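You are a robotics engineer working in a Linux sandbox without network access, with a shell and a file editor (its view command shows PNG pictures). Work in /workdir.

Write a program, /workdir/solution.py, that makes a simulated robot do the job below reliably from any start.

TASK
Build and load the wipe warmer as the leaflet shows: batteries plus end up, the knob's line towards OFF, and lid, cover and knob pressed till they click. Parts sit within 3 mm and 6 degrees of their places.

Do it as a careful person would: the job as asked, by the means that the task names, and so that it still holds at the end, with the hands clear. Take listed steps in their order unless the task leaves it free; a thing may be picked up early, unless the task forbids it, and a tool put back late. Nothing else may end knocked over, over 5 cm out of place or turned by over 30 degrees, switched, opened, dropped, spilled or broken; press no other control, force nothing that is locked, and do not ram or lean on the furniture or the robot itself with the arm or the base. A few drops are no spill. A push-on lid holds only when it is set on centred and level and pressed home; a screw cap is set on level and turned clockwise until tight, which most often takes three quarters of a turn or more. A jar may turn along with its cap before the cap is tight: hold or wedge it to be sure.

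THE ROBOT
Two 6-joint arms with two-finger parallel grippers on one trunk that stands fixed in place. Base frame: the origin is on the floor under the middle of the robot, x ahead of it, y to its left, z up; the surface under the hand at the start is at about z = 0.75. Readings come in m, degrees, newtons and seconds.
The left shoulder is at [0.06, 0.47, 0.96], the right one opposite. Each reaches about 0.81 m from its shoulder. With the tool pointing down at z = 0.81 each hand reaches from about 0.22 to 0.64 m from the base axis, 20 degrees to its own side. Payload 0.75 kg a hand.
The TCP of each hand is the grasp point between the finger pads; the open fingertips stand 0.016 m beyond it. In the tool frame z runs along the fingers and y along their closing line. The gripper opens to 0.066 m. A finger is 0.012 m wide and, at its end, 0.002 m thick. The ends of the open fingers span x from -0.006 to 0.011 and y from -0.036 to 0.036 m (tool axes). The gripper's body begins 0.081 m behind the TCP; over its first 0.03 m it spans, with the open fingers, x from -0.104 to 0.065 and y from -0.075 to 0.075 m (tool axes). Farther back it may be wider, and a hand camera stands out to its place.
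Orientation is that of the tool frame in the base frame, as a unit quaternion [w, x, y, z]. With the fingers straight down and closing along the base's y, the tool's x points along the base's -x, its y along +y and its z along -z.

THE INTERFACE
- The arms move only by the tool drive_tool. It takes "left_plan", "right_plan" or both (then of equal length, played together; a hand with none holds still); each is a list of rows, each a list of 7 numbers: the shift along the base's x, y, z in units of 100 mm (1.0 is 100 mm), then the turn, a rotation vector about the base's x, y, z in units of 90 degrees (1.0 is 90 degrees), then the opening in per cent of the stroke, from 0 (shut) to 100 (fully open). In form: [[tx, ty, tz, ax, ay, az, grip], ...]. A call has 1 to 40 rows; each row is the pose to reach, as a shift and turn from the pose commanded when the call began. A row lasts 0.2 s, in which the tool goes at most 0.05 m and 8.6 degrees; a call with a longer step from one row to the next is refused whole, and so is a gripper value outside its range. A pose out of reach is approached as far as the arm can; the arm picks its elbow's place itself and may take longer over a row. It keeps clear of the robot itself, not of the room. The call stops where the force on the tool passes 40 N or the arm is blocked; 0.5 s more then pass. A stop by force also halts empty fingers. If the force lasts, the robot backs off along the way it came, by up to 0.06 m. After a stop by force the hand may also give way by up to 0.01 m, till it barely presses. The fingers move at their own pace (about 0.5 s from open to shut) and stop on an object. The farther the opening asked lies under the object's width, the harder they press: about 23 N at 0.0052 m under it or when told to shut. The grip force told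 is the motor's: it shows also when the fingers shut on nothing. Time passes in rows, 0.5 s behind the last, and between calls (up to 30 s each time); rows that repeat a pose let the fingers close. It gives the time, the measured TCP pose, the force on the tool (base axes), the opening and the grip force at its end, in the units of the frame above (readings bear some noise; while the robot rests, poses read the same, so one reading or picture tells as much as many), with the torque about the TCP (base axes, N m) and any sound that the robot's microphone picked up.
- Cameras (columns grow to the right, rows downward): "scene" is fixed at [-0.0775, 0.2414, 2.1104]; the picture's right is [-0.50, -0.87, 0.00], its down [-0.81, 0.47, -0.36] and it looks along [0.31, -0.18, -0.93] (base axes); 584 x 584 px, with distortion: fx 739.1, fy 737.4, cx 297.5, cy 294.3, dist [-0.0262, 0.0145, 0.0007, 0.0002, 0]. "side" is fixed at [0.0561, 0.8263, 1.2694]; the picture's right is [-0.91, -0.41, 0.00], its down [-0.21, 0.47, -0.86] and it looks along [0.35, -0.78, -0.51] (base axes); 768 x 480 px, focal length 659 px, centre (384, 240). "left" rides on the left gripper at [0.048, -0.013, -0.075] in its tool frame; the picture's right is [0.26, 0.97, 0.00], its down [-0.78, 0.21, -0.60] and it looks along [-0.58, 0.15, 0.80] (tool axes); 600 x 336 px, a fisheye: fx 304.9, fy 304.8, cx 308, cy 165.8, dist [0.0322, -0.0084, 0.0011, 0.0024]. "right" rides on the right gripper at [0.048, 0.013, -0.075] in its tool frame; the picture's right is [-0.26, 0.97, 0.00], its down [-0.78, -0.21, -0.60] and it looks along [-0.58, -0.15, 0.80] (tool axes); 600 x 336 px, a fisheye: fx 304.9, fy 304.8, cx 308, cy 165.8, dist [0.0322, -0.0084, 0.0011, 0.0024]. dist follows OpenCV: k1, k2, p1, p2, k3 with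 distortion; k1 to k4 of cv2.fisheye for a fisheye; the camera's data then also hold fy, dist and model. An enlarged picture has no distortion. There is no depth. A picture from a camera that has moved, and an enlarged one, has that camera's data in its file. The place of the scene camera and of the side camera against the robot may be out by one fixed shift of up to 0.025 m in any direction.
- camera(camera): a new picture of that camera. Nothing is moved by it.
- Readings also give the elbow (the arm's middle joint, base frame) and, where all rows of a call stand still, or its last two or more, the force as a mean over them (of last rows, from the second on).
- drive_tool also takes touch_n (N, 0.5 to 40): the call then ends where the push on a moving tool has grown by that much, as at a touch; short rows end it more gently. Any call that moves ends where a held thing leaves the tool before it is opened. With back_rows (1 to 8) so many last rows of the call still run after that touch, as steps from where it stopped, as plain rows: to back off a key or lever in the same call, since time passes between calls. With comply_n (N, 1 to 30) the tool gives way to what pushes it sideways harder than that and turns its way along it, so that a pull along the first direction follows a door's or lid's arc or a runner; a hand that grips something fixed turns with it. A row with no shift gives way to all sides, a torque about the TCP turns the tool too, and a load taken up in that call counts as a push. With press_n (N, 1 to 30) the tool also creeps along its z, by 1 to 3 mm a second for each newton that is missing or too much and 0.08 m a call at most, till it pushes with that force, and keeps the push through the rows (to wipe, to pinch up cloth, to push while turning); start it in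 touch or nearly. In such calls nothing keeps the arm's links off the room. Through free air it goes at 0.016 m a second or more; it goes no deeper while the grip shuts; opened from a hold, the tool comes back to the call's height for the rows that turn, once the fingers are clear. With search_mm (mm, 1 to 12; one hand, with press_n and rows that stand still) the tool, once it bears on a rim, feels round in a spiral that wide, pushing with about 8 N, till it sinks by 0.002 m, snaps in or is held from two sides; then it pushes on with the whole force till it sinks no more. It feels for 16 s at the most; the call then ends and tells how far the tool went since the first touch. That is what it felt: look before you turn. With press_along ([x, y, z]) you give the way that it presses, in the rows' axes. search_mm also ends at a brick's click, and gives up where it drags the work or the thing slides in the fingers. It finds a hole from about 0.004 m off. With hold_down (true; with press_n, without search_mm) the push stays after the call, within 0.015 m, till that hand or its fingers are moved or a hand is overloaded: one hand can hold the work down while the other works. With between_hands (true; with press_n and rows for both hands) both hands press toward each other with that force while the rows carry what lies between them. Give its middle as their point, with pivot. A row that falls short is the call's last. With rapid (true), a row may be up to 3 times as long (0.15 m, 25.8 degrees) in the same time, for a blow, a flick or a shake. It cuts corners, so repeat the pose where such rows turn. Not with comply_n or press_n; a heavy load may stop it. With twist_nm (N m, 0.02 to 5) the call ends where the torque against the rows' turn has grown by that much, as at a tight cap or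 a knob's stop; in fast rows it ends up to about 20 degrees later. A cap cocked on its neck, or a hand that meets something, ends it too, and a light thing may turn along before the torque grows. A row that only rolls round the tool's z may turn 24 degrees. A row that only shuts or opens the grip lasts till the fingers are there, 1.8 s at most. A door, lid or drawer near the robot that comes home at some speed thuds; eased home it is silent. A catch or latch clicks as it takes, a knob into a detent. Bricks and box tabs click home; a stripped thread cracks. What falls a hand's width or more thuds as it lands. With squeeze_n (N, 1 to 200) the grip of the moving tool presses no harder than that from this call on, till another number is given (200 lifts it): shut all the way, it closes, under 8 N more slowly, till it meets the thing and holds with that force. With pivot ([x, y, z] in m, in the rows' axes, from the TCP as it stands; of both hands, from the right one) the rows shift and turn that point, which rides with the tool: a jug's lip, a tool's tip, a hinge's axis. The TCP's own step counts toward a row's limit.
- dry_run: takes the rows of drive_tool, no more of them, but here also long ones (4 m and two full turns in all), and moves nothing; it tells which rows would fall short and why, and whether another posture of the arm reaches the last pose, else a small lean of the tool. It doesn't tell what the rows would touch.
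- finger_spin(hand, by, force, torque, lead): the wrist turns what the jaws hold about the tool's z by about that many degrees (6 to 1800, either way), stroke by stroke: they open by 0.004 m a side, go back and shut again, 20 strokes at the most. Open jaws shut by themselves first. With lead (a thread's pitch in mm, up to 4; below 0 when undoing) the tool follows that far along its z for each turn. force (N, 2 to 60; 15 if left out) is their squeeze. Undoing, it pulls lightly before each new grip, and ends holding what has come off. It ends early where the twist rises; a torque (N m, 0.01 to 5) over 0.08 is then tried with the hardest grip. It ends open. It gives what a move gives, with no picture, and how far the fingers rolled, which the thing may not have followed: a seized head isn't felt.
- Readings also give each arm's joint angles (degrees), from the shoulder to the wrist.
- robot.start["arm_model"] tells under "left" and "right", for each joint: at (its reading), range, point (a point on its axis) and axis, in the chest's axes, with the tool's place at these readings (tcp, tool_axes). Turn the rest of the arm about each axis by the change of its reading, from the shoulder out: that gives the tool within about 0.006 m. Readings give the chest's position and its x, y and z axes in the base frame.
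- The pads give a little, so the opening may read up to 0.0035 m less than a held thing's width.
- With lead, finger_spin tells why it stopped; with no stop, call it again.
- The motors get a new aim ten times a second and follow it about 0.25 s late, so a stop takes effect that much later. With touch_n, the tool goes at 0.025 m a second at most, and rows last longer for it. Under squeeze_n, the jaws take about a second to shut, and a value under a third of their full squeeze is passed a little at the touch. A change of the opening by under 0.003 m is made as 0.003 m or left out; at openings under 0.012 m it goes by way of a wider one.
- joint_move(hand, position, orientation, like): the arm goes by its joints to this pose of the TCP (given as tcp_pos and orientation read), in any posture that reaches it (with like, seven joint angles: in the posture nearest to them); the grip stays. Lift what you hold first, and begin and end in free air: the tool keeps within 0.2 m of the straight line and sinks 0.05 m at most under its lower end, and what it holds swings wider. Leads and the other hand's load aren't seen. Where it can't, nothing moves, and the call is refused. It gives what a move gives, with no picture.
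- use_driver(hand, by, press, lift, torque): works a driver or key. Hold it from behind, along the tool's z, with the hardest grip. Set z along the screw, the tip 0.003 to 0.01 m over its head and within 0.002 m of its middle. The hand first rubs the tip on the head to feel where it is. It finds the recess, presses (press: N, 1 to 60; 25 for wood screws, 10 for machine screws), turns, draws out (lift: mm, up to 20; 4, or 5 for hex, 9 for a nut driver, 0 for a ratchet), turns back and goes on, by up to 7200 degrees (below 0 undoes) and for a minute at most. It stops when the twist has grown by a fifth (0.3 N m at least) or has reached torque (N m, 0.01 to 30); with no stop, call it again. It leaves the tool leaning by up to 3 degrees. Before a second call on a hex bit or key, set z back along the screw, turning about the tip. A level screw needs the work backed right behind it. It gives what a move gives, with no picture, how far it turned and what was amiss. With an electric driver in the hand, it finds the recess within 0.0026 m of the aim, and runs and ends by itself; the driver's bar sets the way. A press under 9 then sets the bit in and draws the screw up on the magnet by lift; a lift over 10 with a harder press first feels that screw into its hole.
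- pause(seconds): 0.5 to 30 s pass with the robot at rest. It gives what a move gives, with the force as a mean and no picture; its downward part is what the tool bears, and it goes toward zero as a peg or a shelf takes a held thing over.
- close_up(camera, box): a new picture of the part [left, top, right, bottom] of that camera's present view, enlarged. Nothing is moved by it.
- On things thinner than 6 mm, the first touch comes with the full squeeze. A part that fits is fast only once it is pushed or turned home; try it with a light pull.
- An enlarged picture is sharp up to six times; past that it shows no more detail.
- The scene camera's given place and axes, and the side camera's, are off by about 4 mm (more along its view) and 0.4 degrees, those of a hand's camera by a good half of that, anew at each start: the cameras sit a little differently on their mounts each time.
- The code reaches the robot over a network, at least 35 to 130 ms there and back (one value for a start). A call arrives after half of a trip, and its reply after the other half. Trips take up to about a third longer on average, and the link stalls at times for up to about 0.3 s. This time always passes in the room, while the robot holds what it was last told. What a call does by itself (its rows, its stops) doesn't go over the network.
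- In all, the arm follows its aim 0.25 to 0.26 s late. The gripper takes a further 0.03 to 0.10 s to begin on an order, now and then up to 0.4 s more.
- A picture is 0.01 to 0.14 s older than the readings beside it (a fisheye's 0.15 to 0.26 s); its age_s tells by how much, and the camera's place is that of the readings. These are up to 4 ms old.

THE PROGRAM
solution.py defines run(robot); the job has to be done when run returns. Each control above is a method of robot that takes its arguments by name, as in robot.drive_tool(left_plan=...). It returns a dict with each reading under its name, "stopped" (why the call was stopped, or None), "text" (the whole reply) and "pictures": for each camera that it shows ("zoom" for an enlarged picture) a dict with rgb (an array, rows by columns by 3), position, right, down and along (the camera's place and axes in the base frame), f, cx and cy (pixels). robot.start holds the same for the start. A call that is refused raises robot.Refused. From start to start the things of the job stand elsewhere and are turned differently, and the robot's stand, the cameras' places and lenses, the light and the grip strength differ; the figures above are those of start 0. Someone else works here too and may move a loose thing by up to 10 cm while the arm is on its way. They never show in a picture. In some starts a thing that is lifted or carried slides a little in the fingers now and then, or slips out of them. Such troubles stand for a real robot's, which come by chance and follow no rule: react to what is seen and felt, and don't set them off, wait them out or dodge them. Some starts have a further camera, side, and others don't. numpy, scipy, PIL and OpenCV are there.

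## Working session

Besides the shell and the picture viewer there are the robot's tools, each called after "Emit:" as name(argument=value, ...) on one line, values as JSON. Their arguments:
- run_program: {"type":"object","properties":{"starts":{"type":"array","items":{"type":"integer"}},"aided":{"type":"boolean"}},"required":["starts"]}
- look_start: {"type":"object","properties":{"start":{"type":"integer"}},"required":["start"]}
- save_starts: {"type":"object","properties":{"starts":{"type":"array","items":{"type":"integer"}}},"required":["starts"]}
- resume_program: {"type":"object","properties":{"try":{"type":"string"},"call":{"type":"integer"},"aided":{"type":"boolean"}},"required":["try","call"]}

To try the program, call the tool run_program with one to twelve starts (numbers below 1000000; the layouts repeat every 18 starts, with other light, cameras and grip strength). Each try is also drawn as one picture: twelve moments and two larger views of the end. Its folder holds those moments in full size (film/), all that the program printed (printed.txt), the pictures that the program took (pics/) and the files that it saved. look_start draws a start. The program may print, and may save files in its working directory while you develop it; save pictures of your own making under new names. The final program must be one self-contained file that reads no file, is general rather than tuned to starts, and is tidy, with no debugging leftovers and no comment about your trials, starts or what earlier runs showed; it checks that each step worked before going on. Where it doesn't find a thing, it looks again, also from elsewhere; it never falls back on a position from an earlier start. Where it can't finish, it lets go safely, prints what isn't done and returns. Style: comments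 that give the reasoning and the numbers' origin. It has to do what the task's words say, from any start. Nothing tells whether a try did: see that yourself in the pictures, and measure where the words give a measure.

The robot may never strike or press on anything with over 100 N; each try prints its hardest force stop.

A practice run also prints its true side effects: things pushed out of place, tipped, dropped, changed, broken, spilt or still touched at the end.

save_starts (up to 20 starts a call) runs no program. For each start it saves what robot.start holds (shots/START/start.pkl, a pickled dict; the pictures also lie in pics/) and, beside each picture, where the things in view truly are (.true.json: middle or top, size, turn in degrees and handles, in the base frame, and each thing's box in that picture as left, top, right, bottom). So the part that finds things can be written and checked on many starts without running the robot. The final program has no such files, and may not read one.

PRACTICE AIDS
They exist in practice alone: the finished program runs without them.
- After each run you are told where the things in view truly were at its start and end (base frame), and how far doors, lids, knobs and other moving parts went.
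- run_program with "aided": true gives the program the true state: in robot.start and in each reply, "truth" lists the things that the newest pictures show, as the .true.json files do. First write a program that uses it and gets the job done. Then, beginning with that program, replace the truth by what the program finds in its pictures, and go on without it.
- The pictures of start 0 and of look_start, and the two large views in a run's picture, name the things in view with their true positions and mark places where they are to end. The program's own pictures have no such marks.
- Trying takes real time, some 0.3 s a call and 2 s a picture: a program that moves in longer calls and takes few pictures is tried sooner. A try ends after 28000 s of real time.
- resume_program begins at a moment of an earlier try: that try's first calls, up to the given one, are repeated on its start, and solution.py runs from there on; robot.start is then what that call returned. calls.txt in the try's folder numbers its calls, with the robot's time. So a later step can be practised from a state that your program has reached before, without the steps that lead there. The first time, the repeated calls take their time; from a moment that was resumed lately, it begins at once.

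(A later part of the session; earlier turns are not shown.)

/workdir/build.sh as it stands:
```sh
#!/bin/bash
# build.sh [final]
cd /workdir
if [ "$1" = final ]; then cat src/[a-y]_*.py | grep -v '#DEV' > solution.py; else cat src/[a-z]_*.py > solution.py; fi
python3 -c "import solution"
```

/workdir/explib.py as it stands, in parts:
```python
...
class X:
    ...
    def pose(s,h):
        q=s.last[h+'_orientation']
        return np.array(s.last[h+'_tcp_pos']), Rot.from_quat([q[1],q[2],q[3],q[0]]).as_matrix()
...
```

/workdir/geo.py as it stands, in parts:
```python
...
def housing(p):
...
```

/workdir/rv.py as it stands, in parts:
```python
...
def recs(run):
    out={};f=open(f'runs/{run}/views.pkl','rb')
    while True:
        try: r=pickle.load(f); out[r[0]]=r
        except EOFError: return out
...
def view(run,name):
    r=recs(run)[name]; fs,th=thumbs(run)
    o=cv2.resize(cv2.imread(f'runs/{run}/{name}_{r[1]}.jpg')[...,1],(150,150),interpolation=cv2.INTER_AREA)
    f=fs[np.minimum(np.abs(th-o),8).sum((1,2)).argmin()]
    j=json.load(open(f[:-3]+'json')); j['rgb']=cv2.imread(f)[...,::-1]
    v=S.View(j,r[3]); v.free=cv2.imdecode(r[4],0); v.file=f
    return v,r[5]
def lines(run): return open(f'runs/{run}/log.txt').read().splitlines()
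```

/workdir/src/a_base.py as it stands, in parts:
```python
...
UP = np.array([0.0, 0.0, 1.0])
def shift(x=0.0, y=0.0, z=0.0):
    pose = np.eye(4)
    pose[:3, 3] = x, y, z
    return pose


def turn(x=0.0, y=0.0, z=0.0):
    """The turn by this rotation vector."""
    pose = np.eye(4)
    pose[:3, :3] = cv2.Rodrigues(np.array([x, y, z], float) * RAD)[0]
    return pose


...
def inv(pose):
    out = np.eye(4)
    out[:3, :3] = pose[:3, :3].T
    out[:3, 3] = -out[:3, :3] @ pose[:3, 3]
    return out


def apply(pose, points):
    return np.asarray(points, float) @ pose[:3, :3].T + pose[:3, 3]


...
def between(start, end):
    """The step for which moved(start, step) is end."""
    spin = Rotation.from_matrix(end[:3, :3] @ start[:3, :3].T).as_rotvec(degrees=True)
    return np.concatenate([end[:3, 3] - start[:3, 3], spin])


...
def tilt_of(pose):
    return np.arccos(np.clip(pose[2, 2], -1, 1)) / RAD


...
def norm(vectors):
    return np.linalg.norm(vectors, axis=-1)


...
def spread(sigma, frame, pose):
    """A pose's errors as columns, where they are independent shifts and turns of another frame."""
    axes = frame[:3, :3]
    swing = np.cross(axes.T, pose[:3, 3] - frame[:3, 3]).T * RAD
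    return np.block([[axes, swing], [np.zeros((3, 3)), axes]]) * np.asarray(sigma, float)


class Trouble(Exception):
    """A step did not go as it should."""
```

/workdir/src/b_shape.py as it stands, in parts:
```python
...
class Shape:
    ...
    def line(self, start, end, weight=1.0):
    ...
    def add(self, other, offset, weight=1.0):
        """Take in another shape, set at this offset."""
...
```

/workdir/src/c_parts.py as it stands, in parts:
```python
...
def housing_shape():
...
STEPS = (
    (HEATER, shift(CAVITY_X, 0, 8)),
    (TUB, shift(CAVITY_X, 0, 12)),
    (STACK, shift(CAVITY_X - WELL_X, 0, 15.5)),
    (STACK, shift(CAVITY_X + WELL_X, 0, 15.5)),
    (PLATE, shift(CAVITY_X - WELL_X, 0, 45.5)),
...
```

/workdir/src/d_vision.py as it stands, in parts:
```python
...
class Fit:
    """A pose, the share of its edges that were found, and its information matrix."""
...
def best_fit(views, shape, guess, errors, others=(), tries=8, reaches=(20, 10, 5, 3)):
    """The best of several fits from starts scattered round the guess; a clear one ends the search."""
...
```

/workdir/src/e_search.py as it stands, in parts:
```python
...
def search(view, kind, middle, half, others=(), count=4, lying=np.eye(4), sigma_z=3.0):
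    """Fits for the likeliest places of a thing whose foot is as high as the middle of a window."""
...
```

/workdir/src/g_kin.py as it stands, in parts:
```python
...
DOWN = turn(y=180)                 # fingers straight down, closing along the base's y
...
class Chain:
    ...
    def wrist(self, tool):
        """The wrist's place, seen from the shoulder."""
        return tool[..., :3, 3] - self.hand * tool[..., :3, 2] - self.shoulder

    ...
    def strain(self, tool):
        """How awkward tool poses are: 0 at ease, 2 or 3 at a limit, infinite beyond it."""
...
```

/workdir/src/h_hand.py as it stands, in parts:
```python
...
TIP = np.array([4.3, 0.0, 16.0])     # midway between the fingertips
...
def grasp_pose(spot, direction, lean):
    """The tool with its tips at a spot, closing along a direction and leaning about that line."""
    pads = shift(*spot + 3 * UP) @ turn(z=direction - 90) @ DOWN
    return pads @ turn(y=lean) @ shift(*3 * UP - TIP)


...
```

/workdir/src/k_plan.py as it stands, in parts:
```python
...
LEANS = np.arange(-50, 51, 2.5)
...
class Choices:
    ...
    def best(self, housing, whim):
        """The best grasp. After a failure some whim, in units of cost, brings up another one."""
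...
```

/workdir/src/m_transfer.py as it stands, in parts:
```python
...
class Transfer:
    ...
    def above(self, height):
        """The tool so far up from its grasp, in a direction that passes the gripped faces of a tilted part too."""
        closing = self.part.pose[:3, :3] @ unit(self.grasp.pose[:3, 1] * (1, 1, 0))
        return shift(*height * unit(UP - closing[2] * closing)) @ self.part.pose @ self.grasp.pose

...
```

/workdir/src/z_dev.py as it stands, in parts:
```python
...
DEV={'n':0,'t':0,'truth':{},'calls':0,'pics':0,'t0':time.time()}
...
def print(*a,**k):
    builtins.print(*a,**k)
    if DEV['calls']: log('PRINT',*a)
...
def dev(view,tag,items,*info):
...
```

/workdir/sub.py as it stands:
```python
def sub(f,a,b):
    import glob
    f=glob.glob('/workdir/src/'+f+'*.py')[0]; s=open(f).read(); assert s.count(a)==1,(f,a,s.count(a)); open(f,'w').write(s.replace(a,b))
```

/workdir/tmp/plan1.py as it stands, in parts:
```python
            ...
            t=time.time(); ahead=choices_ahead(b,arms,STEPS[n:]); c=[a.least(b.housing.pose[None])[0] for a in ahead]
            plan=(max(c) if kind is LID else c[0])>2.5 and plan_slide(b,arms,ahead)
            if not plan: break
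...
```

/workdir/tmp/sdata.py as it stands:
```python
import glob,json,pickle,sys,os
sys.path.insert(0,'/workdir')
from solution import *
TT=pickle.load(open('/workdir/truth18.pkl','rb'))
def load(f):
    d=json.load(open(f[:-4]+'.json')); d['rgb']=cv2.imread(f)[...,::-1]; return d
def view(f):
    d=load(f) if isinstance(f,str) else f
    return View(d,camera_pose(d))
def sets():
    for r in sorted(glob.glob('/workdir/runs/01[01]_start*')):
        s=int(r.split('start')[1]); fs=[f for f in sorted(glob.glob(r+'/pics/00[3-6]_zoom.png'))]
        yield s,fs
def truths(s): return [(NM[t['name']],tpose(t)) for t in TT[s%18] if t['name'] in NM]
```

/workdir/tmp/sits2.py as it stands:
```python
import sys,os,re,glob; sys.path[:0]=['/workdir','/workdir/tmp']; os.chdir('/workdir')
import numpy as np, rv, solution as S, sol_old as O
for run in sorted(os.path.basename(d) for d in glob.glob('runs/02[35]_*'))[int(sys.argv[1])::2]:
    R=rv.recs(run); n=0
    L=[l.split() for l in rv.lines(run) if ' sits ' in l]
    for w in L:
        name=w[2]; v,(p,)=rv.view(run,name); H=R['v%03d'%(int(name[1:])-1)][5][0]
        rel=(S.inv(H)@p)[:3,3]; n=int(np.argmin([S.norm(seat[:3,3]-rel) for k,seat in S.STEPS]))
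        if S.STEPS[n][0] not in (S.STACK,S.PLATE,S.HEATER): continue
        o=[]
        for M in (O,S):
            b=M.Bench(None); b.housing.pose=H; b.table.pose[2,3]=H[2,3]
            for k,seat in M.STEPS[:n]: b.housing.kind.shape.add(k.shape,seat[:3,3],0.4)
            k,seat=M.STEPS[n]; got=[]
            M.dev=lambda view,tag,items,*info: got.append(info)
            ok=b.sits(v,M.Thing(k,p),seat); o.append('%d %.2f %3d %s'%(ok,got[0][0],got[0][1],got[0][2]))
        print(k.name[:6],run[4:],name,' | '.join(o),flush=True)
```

```bash
cd /workdir && python3 - <<'E'
from sub import sub
sub('j_','''        dev(view, 'sits', [(shape, fit.pose)]''','''        sight = apply(pose, top[:3, 3]) - view.pose[:3, 3]
        miss[:2] -= sight[:2] / sight[2] * min(0.0, miss[2])      # it can't lie under its seat
        dev(view, 'sits', [(shape, fit.pose)]''')
E
./build.sh; sed -i 's/if S.STEPS\[n\]\[0\] not in .*$/pass/' tmp/sits2.py
(OMP_NUM_THREADS=1 python3 tmp/sits2.py 0 > tmp/s0.txt & OMP_NUM_THREADS=1 python3 tmp/sits2.py 1 > tmp/s1.txt; wait); cat tmp/s[01].txt | python3 -c "
import sys,re,collections,numpy as np
D=collections.defaultdict(list)
for l in sys.stdin:
    r=l.split('|')[1]; m=[float(x) for x in re.search(r'\[(.*)\]',r).group(1).split()]; D[l[:6]].append([int(r.split()[0]),float(r.split()[1]),np.hypot(*m[:2]),m[2],np.linalg.norm(m[3:])])
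for k,v in D.items(): print(k,len(v),np.min(v,0).round(2),np.max(v,0).round(2))"
cat > tmp/hous2.py <<'E'
import sys,os,re,glob,time; sys.path[:0]=['/workdir','/workdir/tmp']; os.chdir('/workdir')
import numpy as np, rv, solution as S
for run in sorted(os.path.basename(d) for d in glob.glob('runs/02[235]_*'))[int(sys.argv[1])::2]:
    R=rv.recs(run); n=0; prev=None
    for l in rv.lines(run):
        w=l.split()
        if len(w)<5 or not re.match(r'v\d\d\d',w[2]): continue
        name=w[2]
        if w[3]=='sits':
            rel=(S.inv(prev)@R[name][5][0])[:3,3]; n=1+int(np.argmin([S.norm(seat[:3,3]-rel) for k,seat in S.STEPS]))
        if w[3]!='hous': continue
        H=R[name][5][0]; prev=H
        if not 0.65<float(w[4])<0.8: continue
        v,_=rv.view(run,name); sh=S.housing_shape()
        for k,seat in S.STEPS[:n]: sh.add(k.shape,seat[:3,3],1 if k.clicks else 0.4)
        p=R['v%03d'%(int(name[1:])-1)]; others=[(S.STEPS[n][0].shape,p[5][0])] if p[1]=='held' else []
        spot=S.STEPS[min(n,10)][1][:3,3]*(1,1,0)+(0,0,60); t=time.time()
        f=S.best_fit([v],sh,H,S.spread((6,6,2,.6,.6,2),H@S.shift(*spot),H),others,40,(26,10,5,3))
        print(run[4:],name,w[4],w[5],'-> %.2f %d'%(f.score,f.support),S.between(H@S.shift(*spot),f.pose@S.shift(*spot)),'%.1fs'%(time.time()-t),flush=True)
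E
(OMP_NUM_THREADS=1 python3 tmp/hous2.py 0 > tmp/s0.txt & OMP_NUM_THREADS=1 python3 tmp/hous2.py 1 > tmp/s1.txt; wait); cat tmp/s[01].txt
```

```text
heater 24 [ 1.    0.83  0.1  -1.7   0.14] [1.   0.98 1.94 0.4  1.44]
twin t 23 [ 1.    0.73  0.41 -0.8   0.22] [1.   0.92 1.2  2.9  1.79]
wipe s 47 [ 1.    0.8   0.22 -4.3   0.  ] [1.   1.   2.83 2.   2.01]
press  46 [ 1.    0.85  0.14 -2.6   0.32] [1.   0.98 2.78 0.4  2.82]
lid st 23 [1.   0.85 0.1  0.8  0.24] [1.   0.97 1.12 1.7  1.31]
batter 71 [ 0.    0.33  0.1  -3.3   0.  ] [1.   1.   1.51 1.4  1.71]
knob s 23 [1.   0.83 0.   0.1  0.14] [1.   0.98 0.76 2.6  1.62]
start117 v094 0.78 254.07 -> 0.80 275 [ 0.1 -0.1  0.1 -0.2 -0.   0.1] 4.9s
start117 v095 0.77 249.66 -> 0.80 274 [ 0.1 -0.2  0.1 -0.1  0.   0.1] 4.7s
start117 v097 0.79 279.29 -> 0.80 278 [ 0.  -0.1 -0.   0.  -0.   0. ] 4.8s
start117 v098 0.79 257.32 -> 0.81 280 [ 0.1 -0.2  0.1 -0.2  0.1  0. ] 4.7s
start117 v099 0.76 253.99 -> 0.79 275 [ 0.  -0.1  0.  -0.1 -0.   0. ] 4.7s
start127 v082 0.74 56.97 -> 0.76 59 [0.3 0.5 0.1 0.  0.1 0.3] 4.2s
start133 v059 0.75 274.25 -> 0.76 278 [ 0. -0. -0.  0. -0.  0.] 4.2s
start135 v065 0.79 347.25 -> 0.79 355 [-0. -0. -0.  0. -0. -0.] 4.8s
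start135 v075 0.78 94.55 -> 0.86 150 [-0.  -0.4  0.2  0.1  0.1  0.2] 4.6s
start138 v074 0.79 108.78 -> 0.80 110 [-0.   0.1  0.5  0.   0.2 -0.1] 4.4s
start145 v083 0.72 52.03 -> 0.75 52 [ 0.5  0.8  0.3 -0.1  0.1  0.6] 4.4s
start147 v049 0.79 221.57 -> 0.80 223 [-0.   0.   0.1 -0.1 -0.  -0. ] 2.9s
start149 v039 0.72 191.52 -> 0.77 203 [ 0.6 -0.5 -0.1  0.1  0.6  0.5] 1.9s
start118 v091 0.69 84.28 -> 0.83 116 [-0.6 -0.4 -0.6 -0.2  0.1 -0.5] 4.6s
start118 v109 0.72 86.43 -> 0.78 110 [-0.9  0.2 -0.4 -0.7 -0.2 -0.6] 4.3s
start118 v138 0.77 337.83 -> 0.77 356 [-0.  -0.1  0.1  0.2  0.1 -0.2] 6.2s
start120 v043 0.78 210.55 -> 0.77 210 [ 0.9 -0.5 -0.   0.1  0.3  0. ] 3.0s
start120 v045 0.78 205.55 -> 0.78 206 [-0.   0.  -0.1 -0.1  0.  -0. ] 3.0s
start120 v046 0.79 224.96 -> 0.79 223 [ 0. -0.  0.  0.  0.  0.] 3.0s
start120 v097 0.75 106.12 -> 0.78 110 [ 0.  -0.   0.9  0.2  0.3  0. ] 4.1s
start122 v066 0.79 355.45 -> 0.80 363 [-0.  -0.  -0.   0.  -0.1 -0. ] 4.7s
start124 v090 0.79 168.30 -> 0.78 165 [ 0.   0.   0.1  0.  -0.1 -0. ] 6.4s
start128 v139 0.79 338.84 -> 0.78 355 [-0.  -0.   0.2  0.1  0.1 -0. ] 6.5s
start128 v159 0.77 166.63 -> 0.78 169 [-0.  -0.   0.  -0.1  0.1  0. ] 7.0s
start128 v161 0.79 168.73 -> 0.78 169 [ 0.  0.  0.  0. -0. -0.] 6.8s
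start128 v163 0.79 170.52 -> 0.79 172 [ 0.   0.  -0.   0.1 -0.  -0. ] 6.4s
start128 v165 0.78 165.43 -> 0.78 165 [-0.  -0.  -0.  -0.1  0.  -0. ] 6.4s
start130 v080 0.79 102.00 -> 0.79 104 [-0.   0.4 -0.2 -0.1 -0.1 -0.2] 4.2s
start130 v082 0.79 115.96 -> 0.82 142 [-0.  -0.4  0.5  0.2  0.2  0.2] 4.3s
start132 v055 0.79 202.85 -> 0.79 206 [ 0.  -0.3  0.3  0.5  0.2 -0.1] 2.7s
start134 v064 0.79 264.62 -> 0.80 265 [-0.1 -0.1 -0.  -0.  -0.3  0.2] 4.0s
start134 v110 0.77 336.45 -> 0.75 349 [ 0.  -0.   0.1  0.   0.1  0. ] 5.9s
start134 v119 0.79 195.54 -> 0.84 209 [-0.  -0.1 -0.2  0.2 -0.  -0.2] 5.9s
start137 v116 0.76 166.48 -> 0.82 191 [ 0.3 -0.9 -1.1  1.  -0.5  0.3] 6.6s
start146 v117 0.78 216.88 -> 0.79 222 [ 0.1  0.1 -0.7 -0.2 -0.5  0.1] 5.8s
start146 v118 0.78 338.34 -> 0.77 356 [-0.  -0.   0.3 -0.   0.1 -0. ] 6.2s
start146 v128 0.79 321.60 -> 0.57 354 [-0.  -2.3  0.7  1.2  0.2  0.6] 7.1s
start148 v044 0.75 477.64 -> 0.86 508 [-1.1  0.7  5.4  3.   0.8  0.1] 4.0s
start148 v048 0.73 325.31 -> 0.83 360 [-1.2  1.   4.7 -0.1  2.  -0.1] 3.5s
```

```bash
cd /workdir && python3 - <<'E'
from sub import sub
sub('j_','''        housing = self.housing
        for wider, tries in ((1, 6), (3, 40)):
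''','''        housing, best = self.housing, Fit(self.housing.pose)
        # Its many parallel edges can catch a fit beside the truth, which then scores under 0.8.
        for wider, tries in ((1, 6), (3, 40)):
''')
sub('j_','''            if fit.score > 0.65:
                housing.pose = fit.pose
                return
        raise Trouble("the housing is not where it was expected")
''','''            best = fit if fit.merit > best.merit else best
            if best.score > 0.8:
                break
        if best.score < 0.65:
            raise Trouble("the housing is not where it was expected")
        housing.pose = best.pose
''')
sub('j_','''        return fit.score > 0.55 and norm(miss[:2]) < 3 and''','''        # Once a part is down in its hole, that keeps it within the 3 mm asked for; 1 mm more is the picture's doubt.
        return fit.score > 0.55 and norm(miss[:2]) < 4 and''')
sub('h_','''def grasp_pose(spot, direction, lean):
    """The tool with its tips at a spot, closing along a direction and leaning about that line."""
    pads = shift(*spot + 3 * UP) @ turn(z=direction - 90) @ DOWN
    return pads @ turn(y=lean) @ shift(*3 * UP - TIP)
''','''def grasp_pose(spot, direction, lean):
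    """The tool with its tips at a spot, closing along a direction and leaning about that line."""
    return shift(*spot + TIP - PADS) @ turn(z=direction - 90) @ DOWN @ turn(y=lean) @ shift(*-PADS)
''')
sub('h_','''TIP_WIDTH = 9.4
''','''PADS = TIP - 3 * UP                  # the tool leans about this point, so that no corner of a tip dips far
TIP_WIDTH = 9.4
''')
sub('k_','''# reach, and a tool that leans outwards reaches farther. It can lean only about
# the fingers' closing line, for a gripped part squares itself to the pads.
''','''# reach, and a tool that leans outwards reaches farther. A gripped part squares
# itself to the pads, so at the seat the tool can lean only about the fingers'
# closing line. To pick a far part up it may also cant a little across that line.
''')
sub('k_','''LEAN_COSTS = (LEANS / 14) ** 2
''','''LEAN_COSTS = (LEANS / 14) ** 2
CANTS = np.array([0, -3, 3, -6, 6, -9, 9])
CANTED = np.array([shift(*PADS) @ turn(x=cant) @ shift(*-PADS) for cant in CANTS])
''')
sub('k_','''class Choices:''','''def picking_strain(arm, tools):
    """The cost of picking up with each cant of these tool poses, which are a little over the grasp for the way in."""
    return arm.chain.strain(shift(z=10) @ tools[..., None, :, :] @ CANTED) + (CANTS / 2.5) ** 2


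class Choices:''')
sub('k_','''            np.where(same[..., None], arm.chain.strain(shift(z=10) @ part.pose @ self.poses) + at_part, np.inf)
''','''            np.where(same[..., None], picking_strain(arm, part.pose @ self.poses).min(-1) + at_part, np.inf)
''')
sub('m_','''        self.arm.heard = ""
''','''        self.cant = CANTED[0]
        self.arm.heard = ""
''')
sub('m_','''@ self.part.pose @ self.grasp.pose

    def approach''','''@ self.part.pose @ self.grasp.pose @ self.cant

    def approach''')
sub('m_','''        change, self.origin = between''','''        self.cant = CANTED[picking_strain(arm, part.pose @ self.grasp.pose).argmin()]
        dev(None, 'cant', None, tilt_of(self.cant), norm(arm.chain.wrist(self.above(0))))  #DEV
        change, self.origin = between''')
sub('m_','''        held = inv(arm.tool) @ self.part.pose
        miss =''','''        held = self.cant @ inv(arm.tool) @ self.part.pose
        miss =''')
sub('m_','''            held = inv(arm.tool) @ self.part.pose
        self.held = shift(y=-apply(held, kind.tips * UP)[1]) @ held      # the fingers centre it''','''            held = self.cant @ inv(arm.tool) @ self.part.pose
        self.held = shift(y=-apply(held, kind.tips * UP)[1]) @ held      # the fingers centre and square it''')
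E
./build.sh; sed -i 's/plan_slide(b,arms,ahead)$/plan_slide(b,arms,ahead,0)/' tmp/plan1.py; cd tmp; (OMP_NUM_THREADS=1 python3 plan1.py 0 > p0.txt & OMP_NUM_THREADS=1 python3 plan1.py 1 > p1.txt; wait); sort -n p0.txt p1.txt
```

```text
0 l0:0.0 l0:0.0 l0:0.7 l0:0.8 r0:0.2 r2:0.4 <l [75 19] L15 [-40 -40 -10] n4 5s> r0:0.1 r2:0.4 r8:0.8 r2:0.4 r0:0.2
1 <l [75 20] L0 [-70 -10 60] n16 9s> l2:0.2 l2:0.2 l10:1.7 l0:0.8 r5:0.5 r0:0.2 r2:0.1 r0:0.3 r0:0.3 r0:0.1 r2:1.3
2 l2:0.1 l2:0.1 l0:0.8 l2:0.8 r8:1.2 <l [75 20] L0 [-20 -40 135] n37 6s> r17:2.2 r23:3.4 r8:0.8 r2:0.4 r2:0.3 r13:2.9
3 l0:0.3 l0:0.3 <l [75 20] L0 [-60 -10 20] n5 6s> l0:1.1 l0:1.0 r0:0.2 r2:0.3 r0:0.1 r8:1.0 r2:0.5 r5:0.4 r15:3.1
4 l20:2.4 l20:2.5 l15:2.5 l23:4.7 r0:0.2 r0:0.3 <r [ -3 -52] L0 [-20 -70 -10] n7 7s> r0:0.1 r0:0.4 r2:0.6 r0:0.3 r0:0.3
5 <r [75 21] L15 [-110 10 -30] n7 5s> l2:0.2 l5:0.3 l0:0.8 l13:2.0 r8:1.0 r0:0.3 r0:0.3 r0:0.3 r0:0.3 r0:0.2 r0:0.3
6 <r [ -3 -54] L0 [-100 0 20] n6 8s> l2:0.2 l2:0.2 l0:0.7 l8:1.3 r8:0.9 r0:0.4 r0:0.3 r0:0.3 r0:0.4 r0:0.3 r0:0.4
7 l5:0.2 l0:0.0 l0:0.7 l0:0.8 r5:0.8 <l [75 20] L0 [ 10 -140 -50] n12 9s> r0:0.2 r0:0.1 r10:1.2 r15:2.1 r15:2.0 r5:0.5
8 l0:0.1 l0:0.1 l0:0.8 l0:0.8 r13:1.7 <l [75 20] L0 [-10 -90 100] n29 9s> r8:0.9 r17:2.2 r0:0.3 r0:0.3 r0:0.1 r2:1.2
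9 l0:0.0 l0:0.0 l0:0.7 l0:0.7 r0:0.4 r15:2.4 <l [75 19] L15 [ 0 -100 -40] n10 10s> r2:0.1 r13:1.5 r17:2.4 r17:2.5 r5:0.7
10 l2:0.2 l2:0.2 l8:1.4 l0:0.8 <l [ -3 -52] L0 [ -20 -110 0] n8 6s> r25:5.2 r13:1.5 r23:3.4 r0:0.3 r0:0.3 r0:0.1 r2:1.1
11 <l [-73 -54] L0 [-110 10 30] n8 9s> l0:0.1 l0:0.1 l0:0.8 l2:1.1 r8:1.1 r0:0.3 r2:0.3 r0:0.3 r0:0.3 r0:0.2 r0:0.3
12 l2:0.3 l2:0.4 l0:0.8 <r [-73 -52] L0 [-60 -50 10] n5 8s> l13:2.4 r0:0.2 r0:0.2 r0:0.0 r5:0.6 r10:1.2 r8:0.6 r0:0.2
13 l5:0.4 l5:0.4 l0:0.8 l13:2.5 r15:2.2 r0:0.3 r8:0.9 r0:0.3 r0:0.3 r0:0.2 r0:0.2
14 <r [ -4 -54] L15 [-140 10 0] n8 6s> l2:0.3 l5:2.2 l0:0.8 l15:2.4 r10:1.5 r0:0.3 r5:0.5 r0:0.3 r0:0.3 r0:0.2 r0:0.3
15 l0:0.2 l0:0.2 l0:0.9 l0:0.9 r8:0.7 r5:0.5 r8:0.4 r8:0.8 r15:1.8 r10:0.9 r0:0.2
16 l0:0.2 l0:0.2 l0:0.9 l0:1.0 r8:0.7 r8:0.7 r8:0.5 r13:1.5 r20:2.9 r15:1.7 r2:0.3
17 l0:0.1 l0:0.1 l0:0.8 l0:0.9 <l [-73 52] L0 [ -60 -110 0] n7 8s> r10:1.2 r0:0.2 r2:0.3 r0:0.3 r0:0.3 r0:0.1 r0:0.2
```

```bash
cd /workdir && cat >> src/z_dev.py <<'E'
START=int(os.getcwd().split('start')[-1]) if 'start' in os.getcwd() else 0
if START in (1014,1015):
    _approach=Transfer.approach
    def approach(s):
        r=_approach(s); k=5 if START==1014 else 3
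        s.cant=CANTED[k+norm(s.arm.chain.wrist(s.part.pose@s.grasp.pose@CANTED[k:k+2])).argmin()]; return r
    Transfer.approach=approach
E
./build.sh
```

```text
(no output)
```

Emit:
run_program(starts=[140,1014,1015], aided=true)

```text
start 140: the program ran to its end; ended at 592 s after 325 calls; force stops 0; side effects: none; picture: runs/026_start140/film.png
truly, at the start (base frame, m): warmer housing middle [0.528, -0.046, 0.788], turned -98.0 degrees; heater plate middle [0.489, 0.31, 0.767], turned -103.0 degrees; twin tub middle [0.628, 0.306, 0.776], turned 163.0 degrees; wipe stack middle [0.459, 0.181, 0.769], turned -103.0 degrees; press plate middle [0.346, -0.399, 0.761], turned -103.0 degrees; wipe stack middle [0.595, 0.149, 0.769], turned -103.0 degrees; press plate middle [0.483, -0.43, 0.761], turned -103.0 degrees; battery middle [0.353, -0.208, 0.779], turned -103.0 degrees; battery middle [0.417, -0.222, 0.779], turned -103.0 degrees; warmer lid middle [0.515, -0.297, 0.77], turned -103.0 degrees; battery cover middle [0.369, -0.275, 0.764], turned -103.0 degrees; heat knob middle [0.355, -0.336, 0.763], turned -103.0 degrees; parts tray middle [0.434, -0.328, 0.757], turned -103.0 degrees; parts tray middle [0.546, 0.245, 0.757], turned -103.0 degrees; wet wipe middle [0.713, -0.389, 0.759], its own corners [[0.728, -0.373, 0.756], [0.766, -0.357, 0.753], [0.656, -0.425, 0.772], [0.662, -0.439, 0.75]], 27% lying open
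truly, at the end (base frame, m): warmer housing middle [0.382, -0.034, 0.788], turned -97.0 degrees; heater plate middle [0.387, 0.003, 0.771], turned -97.0 degrees; twin tub middle [0.387, 0.004, 0.784], turned 83.0 degrees; wipe stack middle [0.391, 0.038, 0.781], turned -97.0 degrees; press plate middle [0.392, 0.039, 0.803], turned -97.0 degrees; wipe stack middle [0.382, -0.031, 0.781], turned -97.0 degrees; press plate middle [0.383, -0.03, 0.803], turned -97.0 degrees; battery middle [0.408, -0.114, 0.803], turned -109.0 degrees; battery middle [0.378, -0.11, 0.803], turned -89.0 degrees; warmer lid middle [0.387, 0.003, 0.824], turned -97.0 degrees; battery cover middle [0.393, -0.111, 0.824], turned -97.0 degrees; heat knob middle [0.338, -0.105, 0.823], turned -97.0 degrees
truly, parts that move: yellow bottle lid turns from 0 (shut) to 150 (open) degrees: -0 at the start, -0 to -0 on the way, -0 at the end; cream bottle lid turns from 0 (shut) to 150 (open) degrees: -0 at the start, -0 to -0 on the way, -0 at the end
The wipe warmer is built and loaded.

start 1014: the program ran to its end; ended at 738 s after 381 calls; force stops 0; side effects: none; picture: runs/026_start1014/film.png
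truly, at the start (base frame, m): warmer housing middle [0.458, -0.042, 0.788], turned -131.0 degrees; heater plate middle [0.425, 0.327, 0.767], turned -99.0 degrees; twin tub middle [0.563, 0.306, 0.776], turned -99.0 degrees; wipe stack middle [0.405, 0.196, 0.769], turned -99.0 degrees; press plate middle [0.287, -0.415, 0.761], turned -102.0 degrees; wipe stack middle [0.544, 0.175, 0.769], turned -99.0 degrees; press plate middle [0.424, -0.444, 0.761], turned -102.0 degrees; battery middle [0.293, -0.223, 0.779], turned -102.0 degrees; battery middle [0.356, -0.237, 0.779], turned -102.0 degrees; warmer lid middle [0.455, -0.311, 0.77], turned -102.0 degrees; battery cover middle [0.309, -0.29, 0.764], turned -102.0 degrees; heat knob middle [0.296, -0.352, 0.763], turned -102.0 degrees; parts tray middle [0.487, 0.267, 0.757], turned -99.0 degrees; parts tray middle [0.374, -0.343, 0.757], turned -102.0 degrees; wipe warmer leaflet middle [0.694, -0.064, 0.883], turned -99.0 degrees
truly, at the end (base frame, m): warmer housing middle [0.346, -0.027, 0.788], turned -95.0 degrees; heater plate middle [0.35, 0.01, 0.771], turned -95.0 degrees; twin tub middle [0.35, 0.011, 0.784], turned -95.0 degrees; wipe stack middle [0.352, 0.047, 0.781], turned -95.0 degrees; press plate middle [0.354, 0.046, 0.803], turned -94.0 degrees; wipe stack middle [0.347, -0.024, 0.781], turned -95.0 degrees; press plate middle [0.346, -0.025, 0.803], turned -95.0 degrees; battery middle [0.344, -0.103, 0.803], turned -113.0 degrees; battery middle [0.374, -0.105, 0.803], turned -103.0 degrees; warmer lid middle [0.35, 0.011, 0.824], turned -95.0 degrees; battery cover middle [0.36, -0.103, 0.824], turned -95.0 degrees; heat knob middle [0.304, -0.098, 0.823], turned -94.0 degrees
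truly, parts that move: yellow bottle lid turns from 0 (shut) to 150 (open) degrees: -0 at the start, -0 to -0 on the way, -0 at the end; cream bottle lid turns from 0 (shut) to 150 (open) degrees: -0 at the start, -0 to -0 on the way, -0 at the end
Twin tub, attempt 1: stopped in row 8 (left hand): the held thing left the tool; the commanded pose is now the measured one
The wipe warmer is built and loaded.

start 1015: the program ran to its end; ended at 1328 s after 510 calls; force stops 1, the hardest at 44 N; side effects: none; picture: runs/026_start1015/film.png
truly, at the start (base frame, m): warmer housing middle [0.345, 0.128, 0.788], turned 61.0 degrees; heater plate middle [0.242, 0.45, 0.767], turned -78.0 degrees; twin tub middle [0.378, 0.48, 0.776], turned -78.0 degrees; wipe stack middle [0.27, 0.321, 0.769], turned -78.0 degrees; press plate middle [0.4, -0.307, 0.761], turned -77.0 degrees; wipe stack middle [0.407, 0.351, 0.769], turned -78.0 degrees; press plate middle [0.536, -0.276, 0.761], turned -77.0 degrees; battery middle [0.324, -0.132, 0.779], turned -77.0 degrees; battery middle [0.387, -0.117, 0.779], turned -77.0 degrees; warmer lid middle [0.508, -0.143, 0.77], turned -77.0 degrees; battery cover middle [0.367, -0.185, 0.764], turned -77.0 degrees; heat knob middle [0.381, -0.247, 0.763], turned -77.0 degrees; parts tray middle [0.448, -0.206, 0.757], turned -77.0 degrees; parts tray middle [0.321, 0.416, 0.757], turned -78.0 degrees; wipe warmer leaflet middle [0.629, 0.177, 0.883], turned -78.0 degrees
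truly, at the end (base frame, m): warmer housing middle [0.353, -0.004, 0.788], turned 12.0 degrees; heater plate middle [0.316, -0.011, 0.771], turned -168.0 degrees; twin tub middle [0.315, -0.011, 0.784], turned -168.0 degrees; wipe stack middle [0.351, -0.004, 0.781], turned -168.0 degrees; press plate middle [0.35, -0.004, 0.803], turned 12.0 degrees; wipe stack middle [0.282, -0.017, 0.781], turned -168.0 degrees; press plate middle [0.281, -0.017, 0.803], turned -168.0 degrees; battery middle [0.425, 0.017, 0.803], turned -85.0 degrees; battery middle [0.419, 0.046, 0.803], turned 155.0 degrees; warmer lid middle [0.316, -0.011, 0.824], turned 12.0 degrees; battery cover middle [0.422, 0.032, 0.824], turned -168.0 degrees; heat knob middle [0.434, -0.023, 0.823], turned 13.0 degrees
truly, parts that move: yellow bottle lid turns from 0 (shut) to 150 (open) degrees: -0 at the start, -0 to -0 on the way, -0 at the end; navy bottle lid turns from 0 (shut) to 150 (open) degrees: -0 at the start, -0 to -0 on the way, -0 at the end
Press plate, attempt 1: the press plate is not where it was expected
Press plate, attempt 1: stopped in row 14 (right hand): the held thing left the tool; the commanded pose is now the measured one
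The wipe warmer is built and loaded.
```

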